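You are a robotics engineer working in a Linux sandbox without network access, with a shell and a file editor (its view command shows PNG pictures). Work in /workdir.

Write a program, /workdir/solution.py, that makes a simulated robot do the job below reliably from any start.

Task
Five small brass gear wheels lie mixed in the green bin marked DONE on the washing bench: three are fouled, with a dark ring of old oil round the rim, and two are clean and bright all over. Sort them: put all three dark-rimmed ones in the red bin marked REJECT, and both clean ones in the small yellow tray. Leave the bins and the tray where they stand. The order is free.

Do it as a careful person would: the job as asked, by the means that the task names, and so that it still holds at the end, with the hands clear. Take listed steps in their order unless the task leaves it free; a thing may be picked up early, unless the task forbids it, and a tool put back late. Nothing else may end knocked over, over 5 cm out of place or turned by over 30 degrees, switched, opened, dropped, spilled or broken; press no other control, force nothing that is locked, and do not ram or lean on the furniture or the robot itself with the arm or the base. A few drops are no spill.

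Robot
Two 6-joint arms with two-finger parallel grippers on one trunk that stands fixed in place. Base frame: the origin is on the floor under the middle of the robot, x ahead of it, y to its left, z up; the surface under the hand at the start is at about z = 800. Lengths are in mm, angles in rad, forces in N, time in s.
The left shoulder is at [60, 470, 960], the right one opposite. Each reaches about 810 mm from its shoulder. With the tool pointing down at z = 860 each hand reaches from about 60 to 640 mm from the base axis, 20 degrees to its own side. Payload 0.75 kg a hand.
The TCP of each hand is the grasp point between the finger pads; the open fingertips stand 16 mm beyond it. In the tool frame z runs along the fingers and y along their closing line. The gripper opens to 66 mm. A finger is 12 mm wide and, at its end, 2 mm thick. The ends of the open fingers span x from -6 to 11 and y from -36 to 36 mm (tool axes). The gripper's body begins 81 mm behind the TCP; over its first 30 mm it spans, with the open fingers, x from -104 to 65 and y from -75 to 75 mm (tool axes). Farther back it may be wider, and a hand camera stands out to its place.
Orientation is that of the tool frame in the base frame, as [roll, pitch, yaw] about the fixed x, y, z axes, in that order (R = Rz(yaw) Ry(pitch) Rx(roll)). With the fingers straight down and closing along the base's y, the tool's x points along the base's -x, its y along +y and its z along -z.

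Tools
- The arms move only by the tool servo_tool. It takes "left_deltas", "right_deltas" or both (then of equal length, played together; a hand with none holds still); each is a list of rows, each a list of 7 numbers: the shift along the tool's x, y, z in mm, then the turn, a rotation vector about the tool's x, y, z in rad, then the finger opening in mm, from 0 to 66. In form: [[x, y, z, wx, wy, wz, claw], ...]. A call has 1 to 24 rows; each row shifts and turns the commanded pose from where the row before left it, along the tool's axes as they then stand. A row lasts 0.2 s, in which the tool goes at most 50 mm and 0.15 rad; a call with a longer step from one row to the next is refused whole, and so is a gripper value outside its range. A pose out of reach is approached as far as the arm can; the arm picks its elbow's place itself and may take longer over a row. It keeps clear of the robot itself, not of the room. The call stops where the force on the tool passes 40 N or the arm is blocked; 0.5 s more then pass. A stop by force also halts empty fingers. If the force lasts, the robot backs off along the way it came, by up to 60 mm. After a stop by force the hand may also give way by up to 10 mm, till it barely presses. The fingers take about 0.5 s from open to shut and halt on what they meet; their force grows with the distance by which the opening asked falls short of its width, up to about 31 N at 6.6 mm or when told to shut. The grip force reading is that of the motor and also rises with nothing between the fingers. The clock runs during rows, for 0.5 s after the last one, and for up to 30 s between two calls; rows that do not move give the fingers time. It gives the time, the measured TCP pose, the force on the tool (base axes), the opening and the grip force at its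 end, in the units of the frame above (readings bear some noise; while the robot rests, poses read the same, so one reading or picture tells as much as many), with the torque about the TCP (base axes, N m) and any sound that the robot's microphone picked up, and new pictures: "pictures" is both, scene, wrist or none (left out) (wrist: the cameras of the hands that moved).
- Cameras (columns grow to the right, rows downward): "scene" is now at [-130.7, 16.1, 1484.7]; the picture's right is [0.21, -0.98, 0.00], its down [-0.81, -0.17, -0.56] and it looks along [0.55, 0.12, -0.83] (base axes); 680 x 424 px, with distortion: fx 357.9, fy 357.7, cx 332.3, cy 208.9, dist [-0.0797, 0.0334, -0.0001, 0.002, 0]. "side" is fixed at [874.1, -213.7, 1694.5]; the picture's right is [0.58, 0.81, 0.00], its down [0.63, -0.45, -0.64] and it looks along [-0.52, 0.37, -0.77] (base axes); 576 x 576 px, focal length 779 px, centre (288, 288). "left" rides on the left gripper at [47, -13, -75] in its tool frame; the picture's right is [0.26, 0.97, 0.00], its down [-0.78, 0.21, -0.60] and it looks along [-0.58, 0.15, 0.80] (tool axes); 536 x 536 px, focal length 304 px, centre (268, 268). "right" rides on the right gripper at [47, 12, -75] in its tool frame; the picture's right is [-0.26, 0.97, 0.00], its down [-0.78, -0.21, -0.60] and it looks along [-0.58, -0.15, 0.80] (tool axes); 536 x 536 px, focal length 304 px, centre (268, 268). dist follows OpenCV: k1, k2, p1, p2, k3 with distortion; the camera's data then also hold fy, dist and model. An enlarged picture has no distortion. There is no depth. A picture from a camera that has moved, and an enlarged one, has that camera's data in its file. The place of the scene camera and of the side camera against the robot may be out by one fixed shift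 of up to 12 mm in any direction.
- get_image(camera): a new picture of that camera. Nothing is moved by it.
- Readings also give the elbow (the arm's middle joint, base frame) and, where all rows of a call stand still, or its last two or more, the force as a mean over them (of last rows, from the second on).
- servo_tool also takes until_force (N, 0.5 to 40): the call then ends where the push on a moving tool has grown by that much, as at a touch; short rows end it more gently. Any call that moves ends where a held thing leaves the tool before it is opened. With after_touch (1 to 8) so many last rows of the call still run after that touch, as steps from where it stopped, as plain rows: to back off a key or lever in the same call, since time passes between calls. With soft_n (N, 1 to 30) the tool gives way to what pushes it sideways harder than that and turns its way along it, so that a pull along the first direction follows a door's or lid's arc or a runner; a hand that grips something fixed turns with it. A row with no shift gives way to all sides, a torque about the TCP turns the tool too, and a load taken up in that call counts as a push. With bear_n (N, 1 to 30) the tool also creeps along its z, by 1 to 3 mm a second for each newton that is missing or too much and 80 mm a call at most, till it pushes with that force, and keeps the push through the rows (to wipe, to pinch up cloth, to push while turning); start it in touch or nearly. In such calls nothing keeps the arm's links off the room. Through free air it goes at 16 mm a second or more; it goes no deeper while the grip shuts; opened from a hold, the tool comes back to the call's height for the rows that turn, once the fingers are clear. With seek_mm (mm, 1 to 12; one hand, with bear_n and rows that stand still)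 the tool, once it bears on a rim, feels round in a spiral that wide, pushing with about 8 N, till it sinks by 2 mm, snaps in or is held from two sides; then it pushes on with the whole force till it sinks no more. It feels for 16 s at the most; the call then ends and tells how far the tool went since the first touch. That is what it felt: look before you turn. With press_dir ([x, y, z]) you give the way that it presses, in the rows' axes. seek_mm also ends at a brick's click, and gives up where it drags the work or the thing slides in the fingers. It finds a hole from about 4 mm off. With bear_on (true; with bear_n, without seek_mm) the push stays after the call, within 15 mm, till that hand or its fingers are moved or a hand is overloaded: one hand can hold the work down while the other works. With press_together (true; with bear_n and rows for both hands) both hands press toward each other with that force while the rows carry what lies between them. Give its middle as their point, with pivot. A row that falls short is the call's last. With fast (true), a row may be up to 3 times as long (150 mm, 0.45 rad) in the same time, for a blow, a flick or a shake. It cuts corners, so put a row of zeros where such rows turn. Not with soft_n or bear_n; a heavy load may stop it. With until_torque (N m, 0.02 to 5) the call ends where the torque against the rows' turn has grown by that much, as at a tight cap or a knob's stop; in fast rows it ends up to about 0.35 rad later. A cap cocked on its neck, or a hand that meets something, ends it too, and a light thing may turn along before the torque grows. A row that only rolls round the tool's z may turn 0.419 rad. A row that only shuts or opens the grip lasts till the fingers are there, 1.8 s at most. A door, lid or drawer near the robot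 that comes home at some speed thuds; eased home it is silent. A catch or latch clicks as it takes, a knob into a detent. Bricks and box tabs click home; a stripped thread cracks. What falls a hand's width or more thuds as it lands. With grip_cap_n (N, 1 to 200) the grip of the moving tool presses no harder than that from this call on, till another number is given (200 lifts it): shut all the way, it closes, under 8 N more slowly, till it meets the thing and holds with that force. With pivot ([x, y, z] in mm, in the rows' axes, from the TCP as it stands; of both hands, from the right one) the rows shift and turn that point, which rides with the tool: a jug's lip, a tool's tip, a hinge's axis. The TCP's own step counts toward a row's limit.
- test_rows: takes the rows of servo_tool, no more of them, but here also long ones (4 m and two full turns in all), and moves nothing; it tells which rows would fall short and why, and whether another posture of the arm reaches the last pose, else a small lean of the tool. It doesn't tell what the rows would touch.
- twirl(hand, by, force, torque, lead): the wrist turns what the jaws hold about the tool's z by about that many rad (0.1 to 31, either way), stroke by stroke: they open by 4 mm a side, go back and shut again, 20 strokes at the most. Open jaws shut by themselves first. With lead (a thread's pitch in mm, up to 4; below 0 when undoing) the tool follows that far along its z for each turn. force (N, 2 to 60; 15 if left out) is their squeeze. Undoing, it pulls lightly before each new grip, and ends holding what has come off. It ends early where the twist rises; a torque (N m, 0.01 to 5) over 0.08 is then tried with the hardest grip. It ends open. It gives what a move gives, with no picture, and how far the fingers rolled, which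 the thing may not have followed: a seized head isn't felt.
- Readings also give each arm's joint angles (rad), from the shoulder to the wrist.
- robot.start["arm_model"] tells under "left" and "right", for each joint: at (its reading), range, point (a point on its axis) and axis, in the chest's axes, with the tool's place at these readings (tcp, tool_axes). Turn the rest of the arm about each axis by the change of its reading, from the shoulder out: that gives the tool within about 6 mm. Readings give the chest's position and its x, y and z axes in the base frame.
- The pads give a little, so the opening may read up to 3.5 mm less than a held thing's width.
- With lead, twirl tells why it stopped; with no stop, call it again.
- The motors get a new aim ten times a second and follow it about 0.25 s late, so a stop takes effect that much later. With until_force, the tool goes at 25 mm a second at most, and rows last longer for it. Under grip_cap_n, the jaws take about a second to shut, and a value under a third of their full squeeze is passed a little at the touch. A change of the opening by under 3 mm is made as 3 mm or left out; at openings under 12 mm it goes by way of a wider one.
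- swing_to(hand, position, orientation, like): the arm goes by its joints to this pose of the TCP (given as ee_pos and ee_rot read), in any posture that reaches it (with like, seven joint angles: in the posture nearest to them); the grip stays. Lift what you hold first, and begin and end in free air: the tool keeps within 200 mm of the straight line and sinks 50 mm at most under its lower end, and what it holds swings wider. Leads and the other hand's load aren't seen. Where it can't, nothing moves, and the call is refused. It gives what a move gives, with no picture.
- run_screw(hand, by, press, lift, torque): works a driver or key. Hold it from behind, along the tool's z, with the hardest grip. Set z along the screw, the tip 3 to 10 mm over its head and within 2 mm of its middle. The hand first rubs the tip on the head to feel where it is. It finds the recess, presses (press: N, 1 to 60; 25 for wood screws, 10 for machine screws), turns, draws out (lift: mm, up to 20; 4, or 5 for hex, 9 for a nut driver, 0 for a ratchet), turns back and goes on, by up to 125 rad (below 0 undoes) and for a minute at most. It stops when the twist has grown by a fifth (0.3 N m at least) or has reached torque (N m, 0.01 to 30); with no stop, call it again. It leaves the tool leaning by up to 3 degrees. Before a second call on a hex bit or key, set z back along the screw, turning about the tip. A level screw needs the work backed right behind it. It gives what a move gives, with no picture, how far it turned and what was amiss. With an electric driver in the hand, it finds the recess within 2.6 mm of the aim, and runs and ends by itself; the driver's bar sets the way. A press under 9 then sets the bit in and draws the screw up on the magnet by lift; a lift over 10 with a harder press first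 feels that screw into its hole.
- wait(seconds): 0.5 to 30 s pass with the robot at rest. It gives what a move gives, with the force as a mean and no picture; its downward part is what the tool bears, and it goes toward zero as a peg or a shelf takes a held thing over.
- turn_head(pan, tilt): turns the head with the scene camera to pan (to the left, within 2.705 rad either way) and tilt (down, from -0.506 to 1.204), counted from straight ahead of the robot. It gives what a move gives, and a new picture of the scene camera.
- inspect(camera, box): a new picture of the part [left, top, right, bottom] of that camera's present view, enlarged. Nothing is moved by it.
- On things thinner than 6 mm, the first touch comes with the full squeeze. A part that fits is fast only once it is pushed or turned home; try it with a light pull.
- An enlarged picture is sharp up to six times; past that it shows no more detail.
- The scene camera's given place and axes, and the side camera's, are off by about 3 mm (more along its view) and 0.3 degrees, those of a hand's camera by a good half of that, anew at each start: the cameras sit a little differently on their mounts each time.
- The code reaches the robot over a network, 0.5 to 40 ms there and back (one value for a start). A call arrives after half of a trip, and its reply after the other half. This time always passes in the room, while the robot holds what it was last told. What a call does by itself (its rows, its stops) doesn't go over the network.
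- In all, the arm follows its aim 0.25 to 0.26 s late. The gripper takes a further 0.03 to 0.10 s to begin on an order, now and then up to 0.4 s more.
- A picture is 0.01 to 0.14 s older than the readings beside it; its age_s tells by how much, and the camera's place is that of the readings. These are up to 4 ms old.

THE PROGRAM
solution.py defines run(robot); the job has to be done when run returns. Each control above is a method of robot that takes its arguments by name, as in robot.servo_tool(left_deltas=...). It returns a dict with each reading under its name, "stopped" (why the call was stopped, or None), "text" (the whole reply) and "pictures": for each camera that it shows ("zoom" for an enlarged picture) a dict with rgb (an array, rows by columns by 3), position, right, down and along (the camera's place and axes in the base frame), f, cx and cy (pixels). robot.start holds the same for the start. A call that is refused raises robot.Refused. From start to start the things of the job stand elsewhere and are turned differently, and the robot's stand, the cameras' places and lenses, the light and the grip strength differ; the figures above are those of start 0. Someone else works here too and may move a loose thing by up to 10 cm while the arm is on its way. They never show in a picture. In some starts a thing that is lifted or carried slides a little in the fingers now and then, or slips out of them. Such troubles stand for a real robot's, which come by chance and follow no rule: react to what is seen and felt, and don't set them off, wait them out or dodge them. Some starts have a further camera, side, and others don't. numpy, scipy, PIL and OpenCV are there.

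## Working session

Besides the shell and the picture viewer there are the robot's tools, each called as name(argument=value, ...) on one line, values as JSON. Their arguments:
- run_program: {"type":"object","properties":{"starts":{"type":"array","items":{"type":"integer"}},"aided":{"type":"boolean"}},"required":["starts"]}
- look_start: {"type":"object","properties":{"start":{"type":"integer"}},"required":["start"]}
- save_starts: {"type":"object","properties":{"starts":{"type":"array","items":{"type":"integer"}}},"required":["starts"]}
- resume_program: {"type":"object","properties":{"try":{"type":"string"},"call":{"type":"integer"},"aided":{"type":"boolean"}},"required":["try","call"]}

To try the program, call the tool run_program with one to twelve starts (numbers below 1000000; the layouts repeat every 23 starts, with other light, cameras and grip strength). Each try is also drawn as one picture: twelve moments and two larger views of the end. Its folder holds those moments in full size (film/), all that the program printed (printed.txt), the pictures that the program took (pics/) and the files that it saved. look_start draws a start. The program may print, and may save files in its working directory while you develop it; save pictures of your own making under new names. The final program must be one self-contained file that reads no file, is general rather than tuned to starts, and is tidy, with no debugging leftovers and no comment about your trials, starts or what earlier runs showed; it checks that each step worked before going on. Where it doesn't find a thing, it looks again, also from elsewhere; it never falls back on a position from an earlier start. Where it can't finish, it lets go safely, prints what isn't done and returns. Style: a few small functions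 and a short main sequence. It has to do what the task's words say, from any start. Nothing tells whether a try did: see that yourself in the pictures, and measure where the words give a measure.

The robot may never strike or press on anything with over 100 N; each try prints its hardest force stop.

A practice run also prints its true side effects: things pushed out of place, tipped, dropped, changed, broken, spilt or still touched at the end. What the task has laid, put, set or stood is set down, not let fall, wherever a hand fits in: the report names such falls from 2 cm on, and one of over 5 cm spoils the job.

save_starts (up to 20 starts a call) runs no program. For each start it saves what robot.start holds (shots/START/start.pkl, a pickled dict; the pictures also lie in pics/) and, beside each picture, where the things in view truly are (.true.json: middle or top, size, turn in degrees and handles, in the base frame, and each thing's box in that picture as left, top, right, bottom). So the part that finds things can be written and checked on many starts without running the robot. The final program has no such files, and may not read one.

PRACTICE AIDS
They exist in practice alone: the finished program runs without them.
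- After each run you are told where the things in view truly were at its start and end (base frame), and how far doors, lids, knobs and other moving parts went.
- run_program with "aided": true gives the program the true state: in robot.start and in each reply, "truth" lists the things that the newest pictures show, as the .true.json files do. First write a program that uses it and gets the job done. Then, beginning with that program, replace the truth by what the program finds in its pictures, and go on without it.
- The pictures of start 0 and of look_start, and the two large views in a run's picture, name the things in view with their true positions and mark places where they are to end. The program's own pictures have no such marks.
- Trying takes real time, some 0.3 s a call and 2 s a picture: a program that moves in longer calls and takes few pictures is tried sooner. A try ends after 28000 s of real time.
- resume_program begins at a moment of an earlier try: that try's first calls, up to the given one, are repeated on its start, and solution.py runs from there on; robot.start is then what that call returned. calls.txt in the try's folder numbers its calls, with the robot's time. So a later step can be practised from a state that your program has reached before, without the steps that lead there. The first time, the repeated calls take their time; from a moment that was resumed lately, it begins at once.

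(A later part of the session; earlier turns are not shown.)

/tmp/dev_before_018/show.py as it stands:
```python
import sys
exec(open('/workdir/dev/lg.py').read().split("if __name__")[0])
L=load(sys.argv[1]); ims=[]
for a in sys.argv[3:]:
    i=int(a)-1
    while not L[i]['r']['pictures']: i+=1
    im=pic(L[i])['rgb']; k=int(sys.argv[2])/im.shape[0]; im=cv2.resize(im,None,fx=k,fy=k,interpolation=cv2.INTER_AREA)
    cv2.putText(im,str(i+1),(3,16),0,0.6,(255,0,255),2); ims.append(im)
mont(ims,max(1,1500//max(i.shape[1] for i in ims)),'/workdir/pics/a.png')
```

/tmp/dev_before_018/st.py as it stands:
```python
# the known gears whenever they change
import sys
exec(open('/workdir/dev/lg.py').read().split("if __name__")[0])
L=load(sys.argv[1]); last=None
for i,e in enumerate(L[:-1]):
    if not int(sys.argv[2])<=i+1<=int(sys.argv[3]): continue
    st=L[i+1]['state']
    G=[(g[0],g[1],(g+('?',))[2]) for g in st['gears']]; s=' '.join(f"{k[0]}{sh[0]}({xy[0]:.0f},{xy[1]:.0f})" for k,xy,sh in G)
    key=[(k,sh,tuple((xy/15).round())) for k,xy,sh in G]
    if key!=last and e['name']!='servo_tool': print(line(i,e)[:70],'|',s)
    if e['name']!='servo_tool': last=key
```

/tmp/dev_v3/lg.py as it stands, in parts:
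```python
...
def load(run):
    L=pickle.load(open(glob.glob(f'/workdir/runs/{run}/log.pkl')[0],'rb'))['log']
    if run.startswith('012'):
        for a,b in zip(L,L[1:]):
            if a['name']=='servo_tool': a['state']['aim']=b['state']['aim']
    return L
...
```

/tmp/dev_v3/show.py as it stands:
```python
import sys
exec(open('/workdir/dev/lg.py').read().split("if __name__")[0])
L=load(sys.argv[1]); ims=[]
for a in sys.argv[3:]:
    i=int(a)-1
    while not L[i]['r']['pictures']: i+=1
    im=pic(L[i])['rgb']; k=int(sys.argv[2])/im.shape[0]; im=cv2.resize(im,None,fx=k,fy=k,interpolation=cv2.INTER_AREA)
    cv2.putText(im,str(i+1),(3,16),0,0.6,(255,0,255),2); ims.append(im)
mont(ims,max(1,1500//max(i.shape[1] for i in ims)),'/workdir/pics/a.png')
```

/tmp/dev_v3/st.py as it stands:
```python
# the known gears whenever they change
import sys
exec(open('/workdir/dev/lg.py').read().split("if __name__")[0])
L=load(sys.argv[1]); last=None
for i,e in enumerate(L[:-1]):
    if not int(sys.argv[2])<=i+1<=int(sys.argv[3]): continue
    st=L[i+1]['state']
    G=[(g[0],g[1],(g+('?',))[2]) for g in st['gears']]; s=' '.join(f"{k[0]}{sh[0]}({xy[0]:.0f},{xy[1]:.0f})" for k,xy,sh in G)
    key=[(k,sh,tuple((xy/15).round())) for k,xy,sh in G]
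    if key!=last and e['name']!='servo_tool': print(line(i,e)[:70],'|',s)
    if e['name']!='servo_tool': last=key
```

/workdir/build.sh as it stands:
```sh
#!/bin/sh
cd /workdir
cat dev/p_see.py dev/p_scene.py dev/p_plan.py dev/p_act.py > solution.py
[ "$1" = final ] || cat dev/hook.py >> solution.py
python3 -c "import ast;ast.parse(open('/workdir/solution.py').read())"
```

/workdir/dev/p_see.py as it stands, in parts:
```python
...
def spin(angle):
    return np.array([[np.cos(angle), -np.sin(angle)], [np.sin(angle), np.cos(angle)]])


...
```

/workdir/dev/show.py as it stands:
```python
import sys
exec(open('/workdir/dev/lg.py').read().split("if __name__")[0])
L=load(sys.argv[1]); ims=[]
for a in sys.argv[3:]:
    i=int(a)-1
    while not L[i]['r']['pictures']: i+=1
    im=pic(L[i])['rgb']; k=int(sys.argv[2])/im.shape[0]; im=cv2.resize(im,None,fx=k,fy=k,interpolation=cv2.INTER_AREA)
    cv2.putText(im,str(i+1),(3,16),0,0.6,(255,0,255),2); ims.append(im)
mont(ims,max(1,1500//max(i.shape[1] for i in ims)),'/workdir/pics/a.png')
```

View /workdir/pics/b.png

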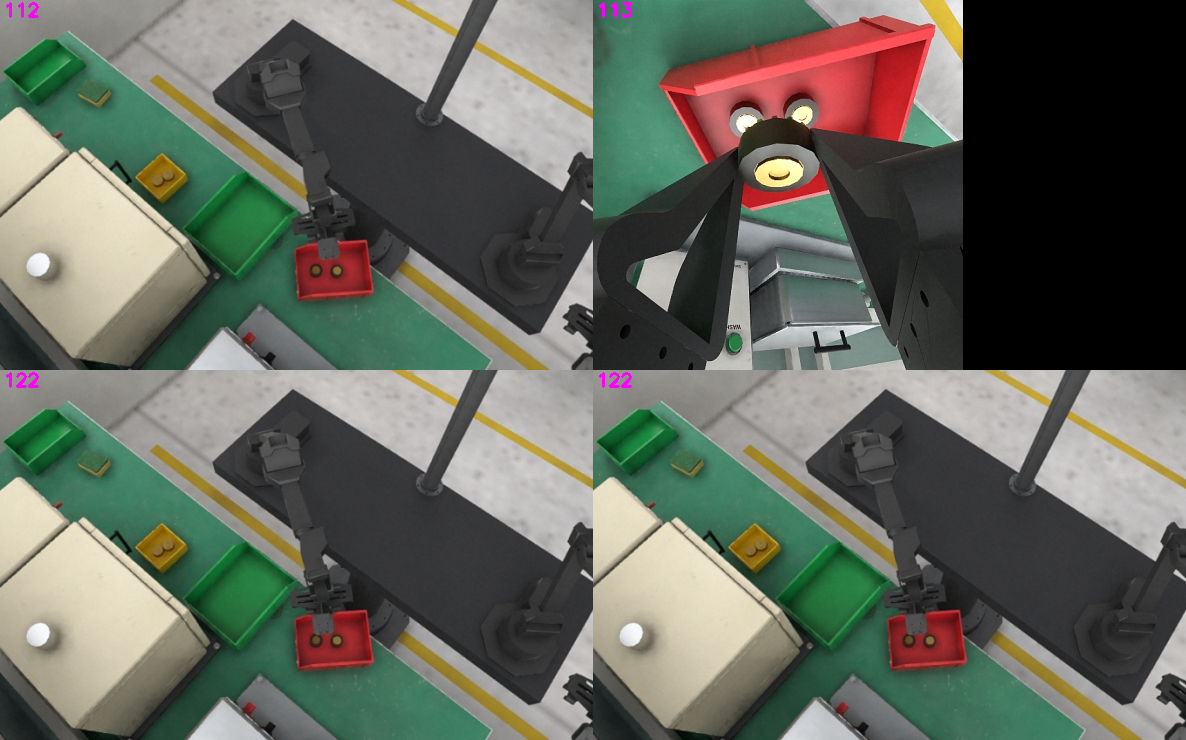

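```bash
cd /workdir; cat > dev/bel.py <<'E'
import sys
exec(open('/workdir/dev/lg.py').read().split("if __name__")[0])
L=load(sys.argv[1]); last=None; col=sys.argv[4]
for i in range(int(sys.argv[2]),min(int(sys.argv[3]),len(L))):
    s=L[i]['state']; b=s['boxes'][col]; kind={'red':'fouled','yellow':'clean'}[col]
    cur=f"{np.round(b[:2])} {np.degrees(b[2]):.0f} "+' '.join(f'{sh[0]}({xy[0]:.0f},{xy[1]:.0f})' for k,xy,sh in s['gears'] if k==kind)
    if cur!=last: print(i,'/'.join(L[i-1]['where'][-4:-1]),cur); last=cur
E
python3 dev/bel.py 031_start223 14 132 red; python3 dev/show.py 031_start223 370 20 22 29 95 110 116 123 125
```

```text
14 pick_up/lower/move [393.  82.] 44 r(503,-236) r(451,-208) r(402,-176)
16 try_move/carry/pick_up [393.  82.] 44 r(503,-236) r(451,-208) r(402,-177)
17 carry/pick_up/set_opening [393.  82.] 44 r(503,-236) r(451,-208)
20 carry/put_down/hover [394.  81.] 44 r(503,-236) r(451,-208)
21 hover/look/look_at_box [394.  85.] 45 r(503,-236) r(451,-208)
23 put_down/look/look_at_box [401.  85.] 41 r(503,-236) r(451,-208)
27 put_down/lower/move [401.  85.] 41 r(503,-236) r(451,-208) r(422,42)
31 put_down/look/look_at_box [402.  87.] 40 r(503,-236) r(451,-208) r(422,47)
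33 hover/look/look_at_gears [402.  87.] 40 r(503,-236) r(452,-208) r(422,47)
35 look_closely/look/look_at_gears [402.  87.] 40 r(503,-236) r(451,-208) r(422,46)
54 hover/look/look_at_gears [403.  87.] 40 r(502,-237) r(452,-208) r(422,47)
56 look_closely/look/look_at_gears [403.  87.] 40 r(502,-239) r(452,-209) r(423,46)
77 hover/look/look_at_gears [403.  87.] 40 r(502,-238) r(452,-208) r(423,47)
79 look_closely/look/look_at_gears [403.  86.] 40 r(502,-239) r(454,-209) r(423,46)
81 try_move/carry/pick_up [403.  86.] 40 r(502,-239) r(453,-211) r(423,46)
82 carry/pick_up/set_opening [403.  86.] 40 r(502,-239) r(423,46)
85 carry/put_down/hover [395.  80.] 44 r(502,-239) r(417,41)
86 hover/look/look_at_box [393.  83.] 43 r(502,-239) r(418,45)
89 put_down/look/look_at_box [393.  88.] 40 r(502,-239) r(418,39)
93 put_down/lower/move [393.  88.] 40 r(502,-239) r(418,39) r(381,84)
97 put_down/look/look_at_box [397.  84.] 40 r(502,-239) r(418,42) r(384,92)
99 hover/look/look_at_gears [397.  84.] 40 r(503,-239) r(418,42) r(384,92)
101 look_closely/look/look_at_gears [397.  84.] 40 r(502,-239) r(418,42) r(383,92)
105 try_move/carry/pick_up [397.  84.] 40 r(502,-241) r(418,42) r(383,92)
106 carry/pick_up/set_opening [397.  84.] 40 r(418,42) r(383,92)
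109 carry/put_down/hover [393.  79.] 44 r(418,39) r(380,86)
110 hover/look/look_at_box [391.  80.] 43 r(420,50) r(384,102)
112 carry/put_down/hover [395.  79.] 44 r(424,50) r(388,101)
113 hover/look/look_at_box [395.  83.] 41 r(423,52) r(388,105)
116 put_down/look/look_at_box [396.  85.] 38 r(423,53) r(391,108)
122 carry/put_down/hover [394.  79.] 44 r(423,49) r(387,101)
123 hover/look/look_at_box [397.  85.] 43 r(426,55) r(390,107)
125 put_down/look/look_at_box [394.  85.] 40 r(421,54) r(388,107)
```

View /workdir/pics/a.png

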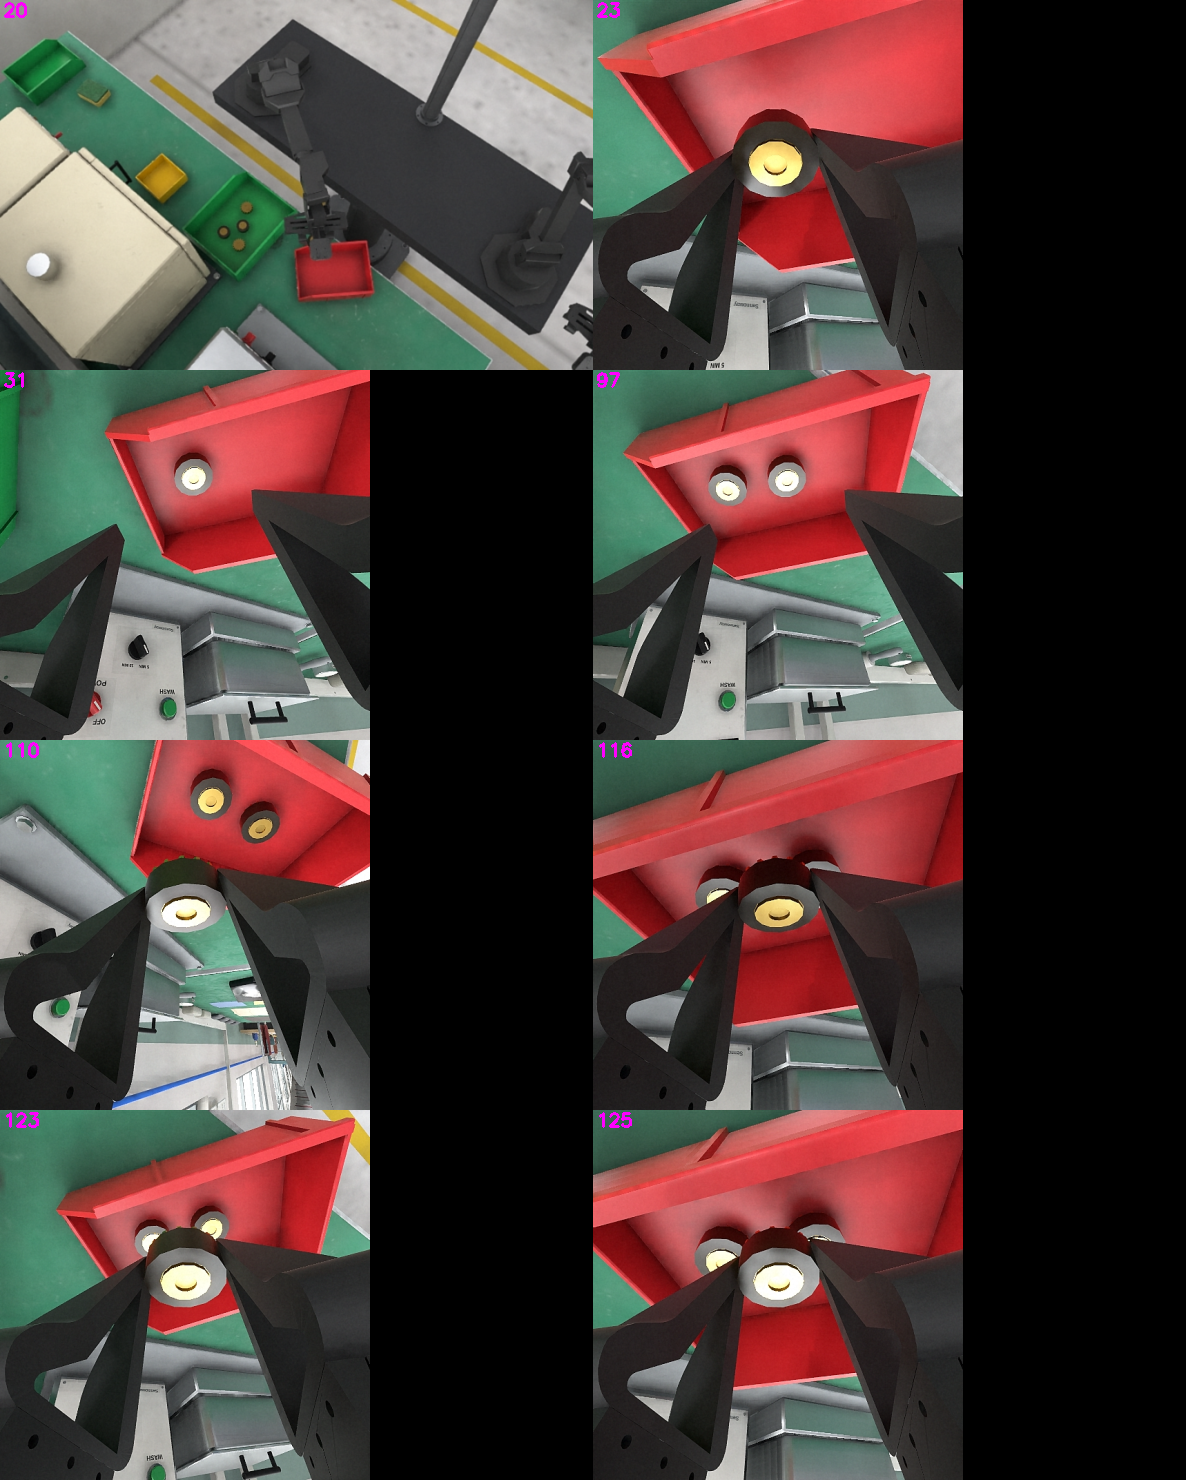

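```bash
cd /workdir; cat > dev/t_place.py <<'E'
import sys
exec(open('/workdir/dev/lg.py').read().split("if __name__")[0])
res={}
for run in sorted(glob.glob('/workdir/runs/0[123]*/log.pkl')):
    run=run.split('/')[-2]
    if run<'013' or run[:3]=='031': continue
    try: L=load(run)
    except Exception: continue
    true={}; gears=[]
    for i,e in enumerate(L[:-1]):
        for t in e['r'].get('truth',[]):
            if t['name'] in('parts bin','kit tray') and 'centre' in t:
                true[{200:'green',140:'red',110:'yellow'}.get(int(round(t['size'][0],-1)),'?')]=np.array([*t['centre'][:2],np.radians(t.get('yaw',0))])
        w='/'.join(e['where'])
        def errs(state,truth,tag,only=None):
            T=[np.array(t['centre'][:2]) for t in truth if 'pinion' in t['name'] and 'centre' in t]
            for col,kind in(('red','fouled'),('yellow','clean')):
                b=state['boxes'][col]
                if b is None or col not in true or not T: continue
                b=np.array(b); t=true[col]; dy=(b[2]-t[2]+np.pi/4)%(np.pi/2)-np.pi/4
                for k,xy,sh in (state['gears'][-1:] if only else state['gears']):
                    if k==kind and np.linalg.norm(xy-b[:2])<90 and sh!='lump':
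                        p=t[:2]+spin(-dy)@(xy-b[:2]); d=min(np.linalg.norm(p-q) for q in T)
                        if d<30: res.setdefault((tag,col),[]).append(d)
        if 'put_down/look/look_at_box' in w and 'set_opening' in L[i-1]['where']:
            errs(e['state'],e['r'].get('truth',[]),'1 at release',True); errs(L[i+1]['state'],e['r'].get('truth',[]),'2 after look',True)
        if 'put_down/hover/look/look_at_box' in w:
            errs(e['state'],e['r'].get('truth',[]),'3 before next hover look'); errs(L[i+1]['state'],e['r'].get('truth',[]),'4 after it')
for k in sorted(res): print(k,len(res[k]),np.percentile(res[k],[50,84,95,99]))
E
python3 dev/t_place.py
```

```text
('1 at release', 'red') 133 [ 8.7 14.9 18.8 21. ]
('1 at release', 'yellow') 91 [ 5.2  9.5 14.6 16.6]
('2 after look', 'red') 134 [ 2.7  6.3  9.3 10.7]
('2 after look', 'yellow') 90 [ 1.7  3.   5.3 10.5]
('3 before next hover look', 'red') 398 [ 2.7  6.8 11.8 20.4]
('3 before next hover look', 'yellow') 175 [ 2.2  4.   9.  16.6]
('4 after it', 'red') 399 [ 3.2  7.4 11.7 18. ]
('4 after it', 'yellow') 176 [ 2.6  4.4 11.4 16.3]
```

```bash
cd /workdir; python3 dev/lg.py 031_start221 85 104 | grep -v "inspect\|turn_head" | cut -c1-140;  python3 dev/bel.py 031_start221 84 104 red; python3 dev/lg.py 031_start214 29 39 | grep -v "inspect\|turn_head" | cut -c1-140; python3 dev/st.py 031_start214 29 39 | cut -c1-150;  python3 dev/show.py 031_start221 300 88 92 97 103; cp pics/a.png pics/b.png; python3 dev/show.py 031_start214 300 30 32 36 41; python3 -c "
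import cv2,numpy as np
a,b=cv2.imread('/workdir/pics/b.png'),cv2.imread('/workdir/pics/a.png'); w=min(a.shape[1],b.shape[1]); cv2.imwrite('/workdir/pics/a.png',np.vstack([a[:,:w],b[:,:w]]))"
```

```text
85 l approach/hover/travel n6 aim[508. 127. 958.] [ 15. -16. -57.] s474 err[-36.  36. -13.] F[ 17. -13.   0.] 21 w51.0
86 get_image approach/hover/look/look_at_gears/picture
87 l pick_up/look_closely n7 aim[509. 124. 854.] [ 15. -17. -57.] s485 err[-10.  12.   3.] F[-15.  11.   1.] 19 w51.0
88 get_image pick_up/look_closely/look/look_at_gears/picture
89 l pick_up/lower n4 aim[510. 122. 809.] [ 15. -17. -57.] s492 err[ 1.  3. 11.] F[-16.  14.  13.] 25 w51.1
90 l pick_up/lower n1 aim[507. 122. 804.] [ 15. -17. -57.] s490 err[ 6.  1. 17.] F[ 1.  1. 15.] 15 w51.1
91 get_image pick_up/picture
92 l pick_up/look_closely n4 aim[510. 126. 854.] [ 15. -17. -57.] s485 err[-10.   8. -15.] F[ 16. -13.  -6.] 22 w51.0
93 get_image pick_up/look_closely/look/look_at_gears/picture
94 l pick_up/lower n1 aim[516. 123. 854.] [ 15. -17. -57.] s491 err[-12.  10. -10.] F[-9.  5. -5.] 11 w51.0
95 l pick_up/lower n4 aim[517. 123. 809.] [ 15. -17. -57.] s497 err[-1.  2. 12.] F[-15.  12.  10.] 22 w51.1
96 l pick_up/lower n1 aim[510. 125. 804.] [ 15. -17. -57.] s490 err[ 7. -1. 17.] F[ 9. -4. 16.] 18 w50.7
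97 get_image pick_up/picture
98 l pick_up/look_closely n4 aim[509. 127. 854.] [ 15. -17. -57.] s483 err[ -9.   8. -16.] F[ 16. -12.  -6.] 21 w51.0
99 get_image pick_up/look_closely/look/look_at_gears/picture
100 l pick_up/lower n1 aim[515. 122. 854.] [ 15. -17. -57.] s491 err[-11.  11.  -8.] F[-9.  7. -4.] 12 w51.0
101 l pick_up/lower n4 aim[515. 121. 809.] [ 15. -17. -57.] s497 err[ 0.  3. 11.] F[-17.  13.  12.] 24 w51.1
102 l pick_up/lower n1 aim[509. 123. 804.] [ 15. -17. -57.] s490 err[ 8.  0. 16.] F[ 8. -4. 17.] 19 w51.0
103 get_image pick_up/picture
104 l pick_up/set_opening n3 aim[509. 123. 804.] [ 15. -17. -57.] s490 err[ 5. -2. 15.] F[ 5. -4. 14.] 15 w31.6
84 put_down/look/look_at_box [479. 424.] 212 r(508,127) r(440,452) r(477,413)
86 hover/look/look_at_gears [479. 423.] 212 r(509,124) r(440,451) r(477,413)
88 look_closely/look/look_at_gears [479. 423.] 212 r(508,125) r(440,451) r(477,413)
91 try_move/carry/pick_up [479. 423.] 212 r(510,126) r(440,451) r(477,413)
93 look_closely/look/look_at_gears [479. 423.] 212 r(509,127) r(440,451) r(477,413)
99 look_closely/look/look_at_gears [479. 423.] 212 r(509,126) r(440,451) r(477,413)
29 r approach/hover/travel n24 aim[ 546. -190.  958.] [10. 11. 41.] s516 err[-25. -28.  -2.] F[-18. -10.  -3.] 21 w50.8
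30 r approach/hover/travel n3 aim[ 555. -167.  958.] [11. 12. 58.] s525 err[-29. -31.  -1.] F[-18. -10.  -4.] 20 w50.8
31 get_image approach/hover/look/look_at_gears/picture
32 r pick_up/look_closely n7 aim[ 555. -167.  854.] [12. 13. 58.] s521 err[-3. -8.  4.] F[-2. -1.  4.] 5 w50.8
33 get_image pick_up/look_closely/look/look_at_gears/picture
34 r pick_up/lower n1 aim[ 551. -164.  854.] [12. 13. 58.] s519 err[-3. -7.  2.] F[7. 4. 5.] 10 w50.8
35 r pick_up/lower n4 aim[ 551. -164.  809.] [12. 13. 58.] s521 err[ 2. -2.  5.] F[-7. -6.  5.] 11 w50.9
36 r pick_up/lower n1 aim[ 553. -162.  810.] [12. 13. 58.] s524 err[ 2. -4.  5.] F[-22. -15.   9.] 28 w50.9
37 get_image pick_up/picture
38 r pick_up/set_opening n3 aim[ 553. -162.  810.] [12. 13. 58.] s524 err[ 1. -0.  3.] F[-7. -3.  6.] 9 w5.8
39 r pick_up/set_opening n3 aim[ 553. -162.  810.] [12. 13. 58.] s524 err[ 3. -1.  5.] F[8. 4. 3.] 10 w50.7
31 get_image approach/hover/look/look_at_gears/picture | fr(554,-227) fr(455,-166) fr(504,-196) ct(555,-167) ct(464,-409)
```

View /workdir/pics/a.png

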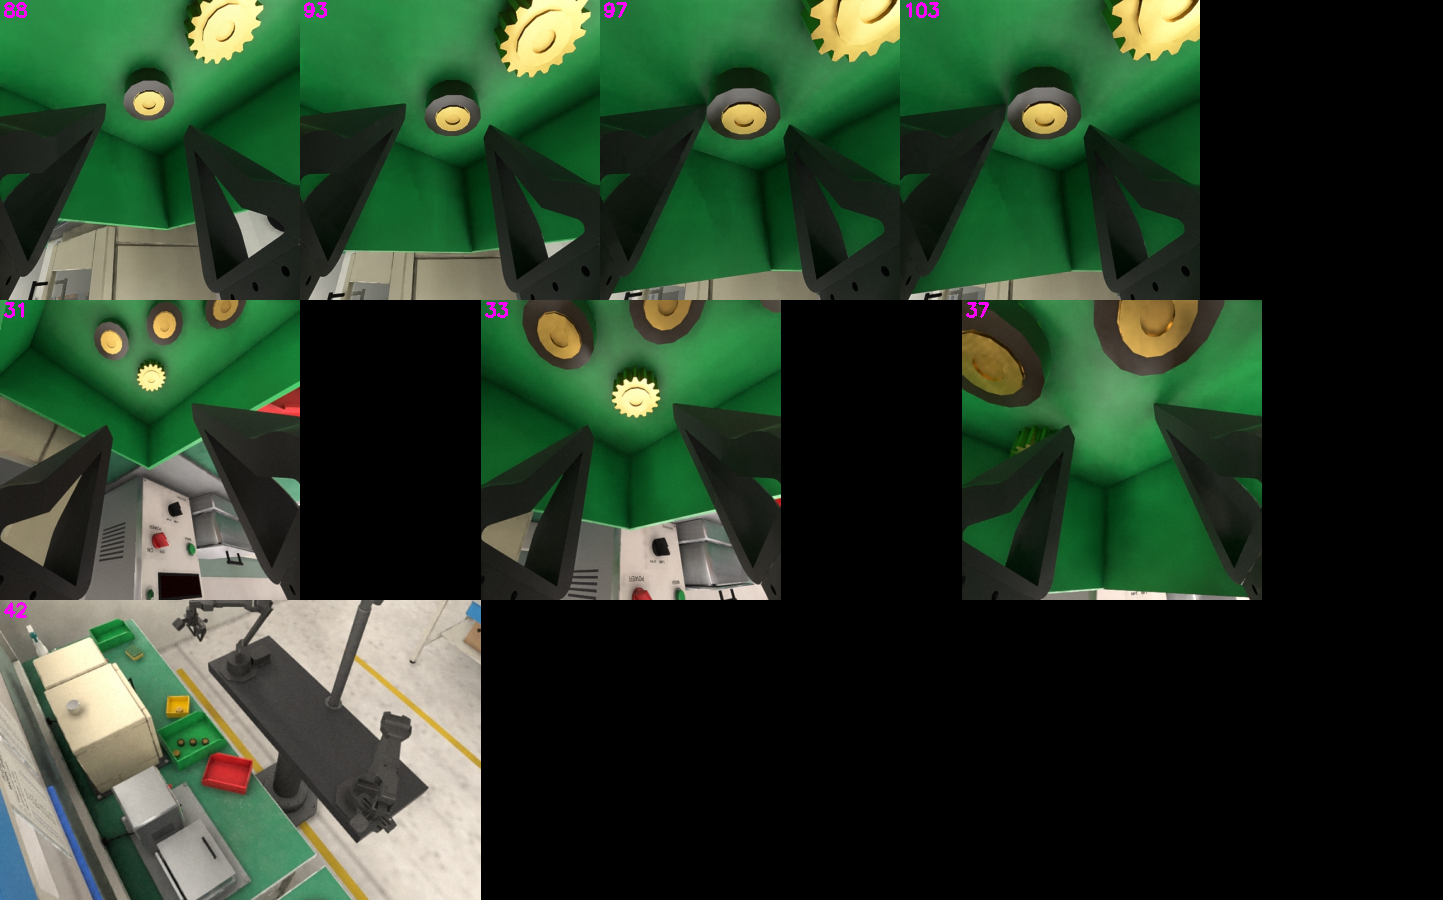

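```bash
cd /workdir; ./build.sh final; cp solution.py dev/final_v4.py; python3 -m pyflakes solution.py 2>&1 | head; ./build.sh
```

```text
python3.13: No module named pyflakes
```

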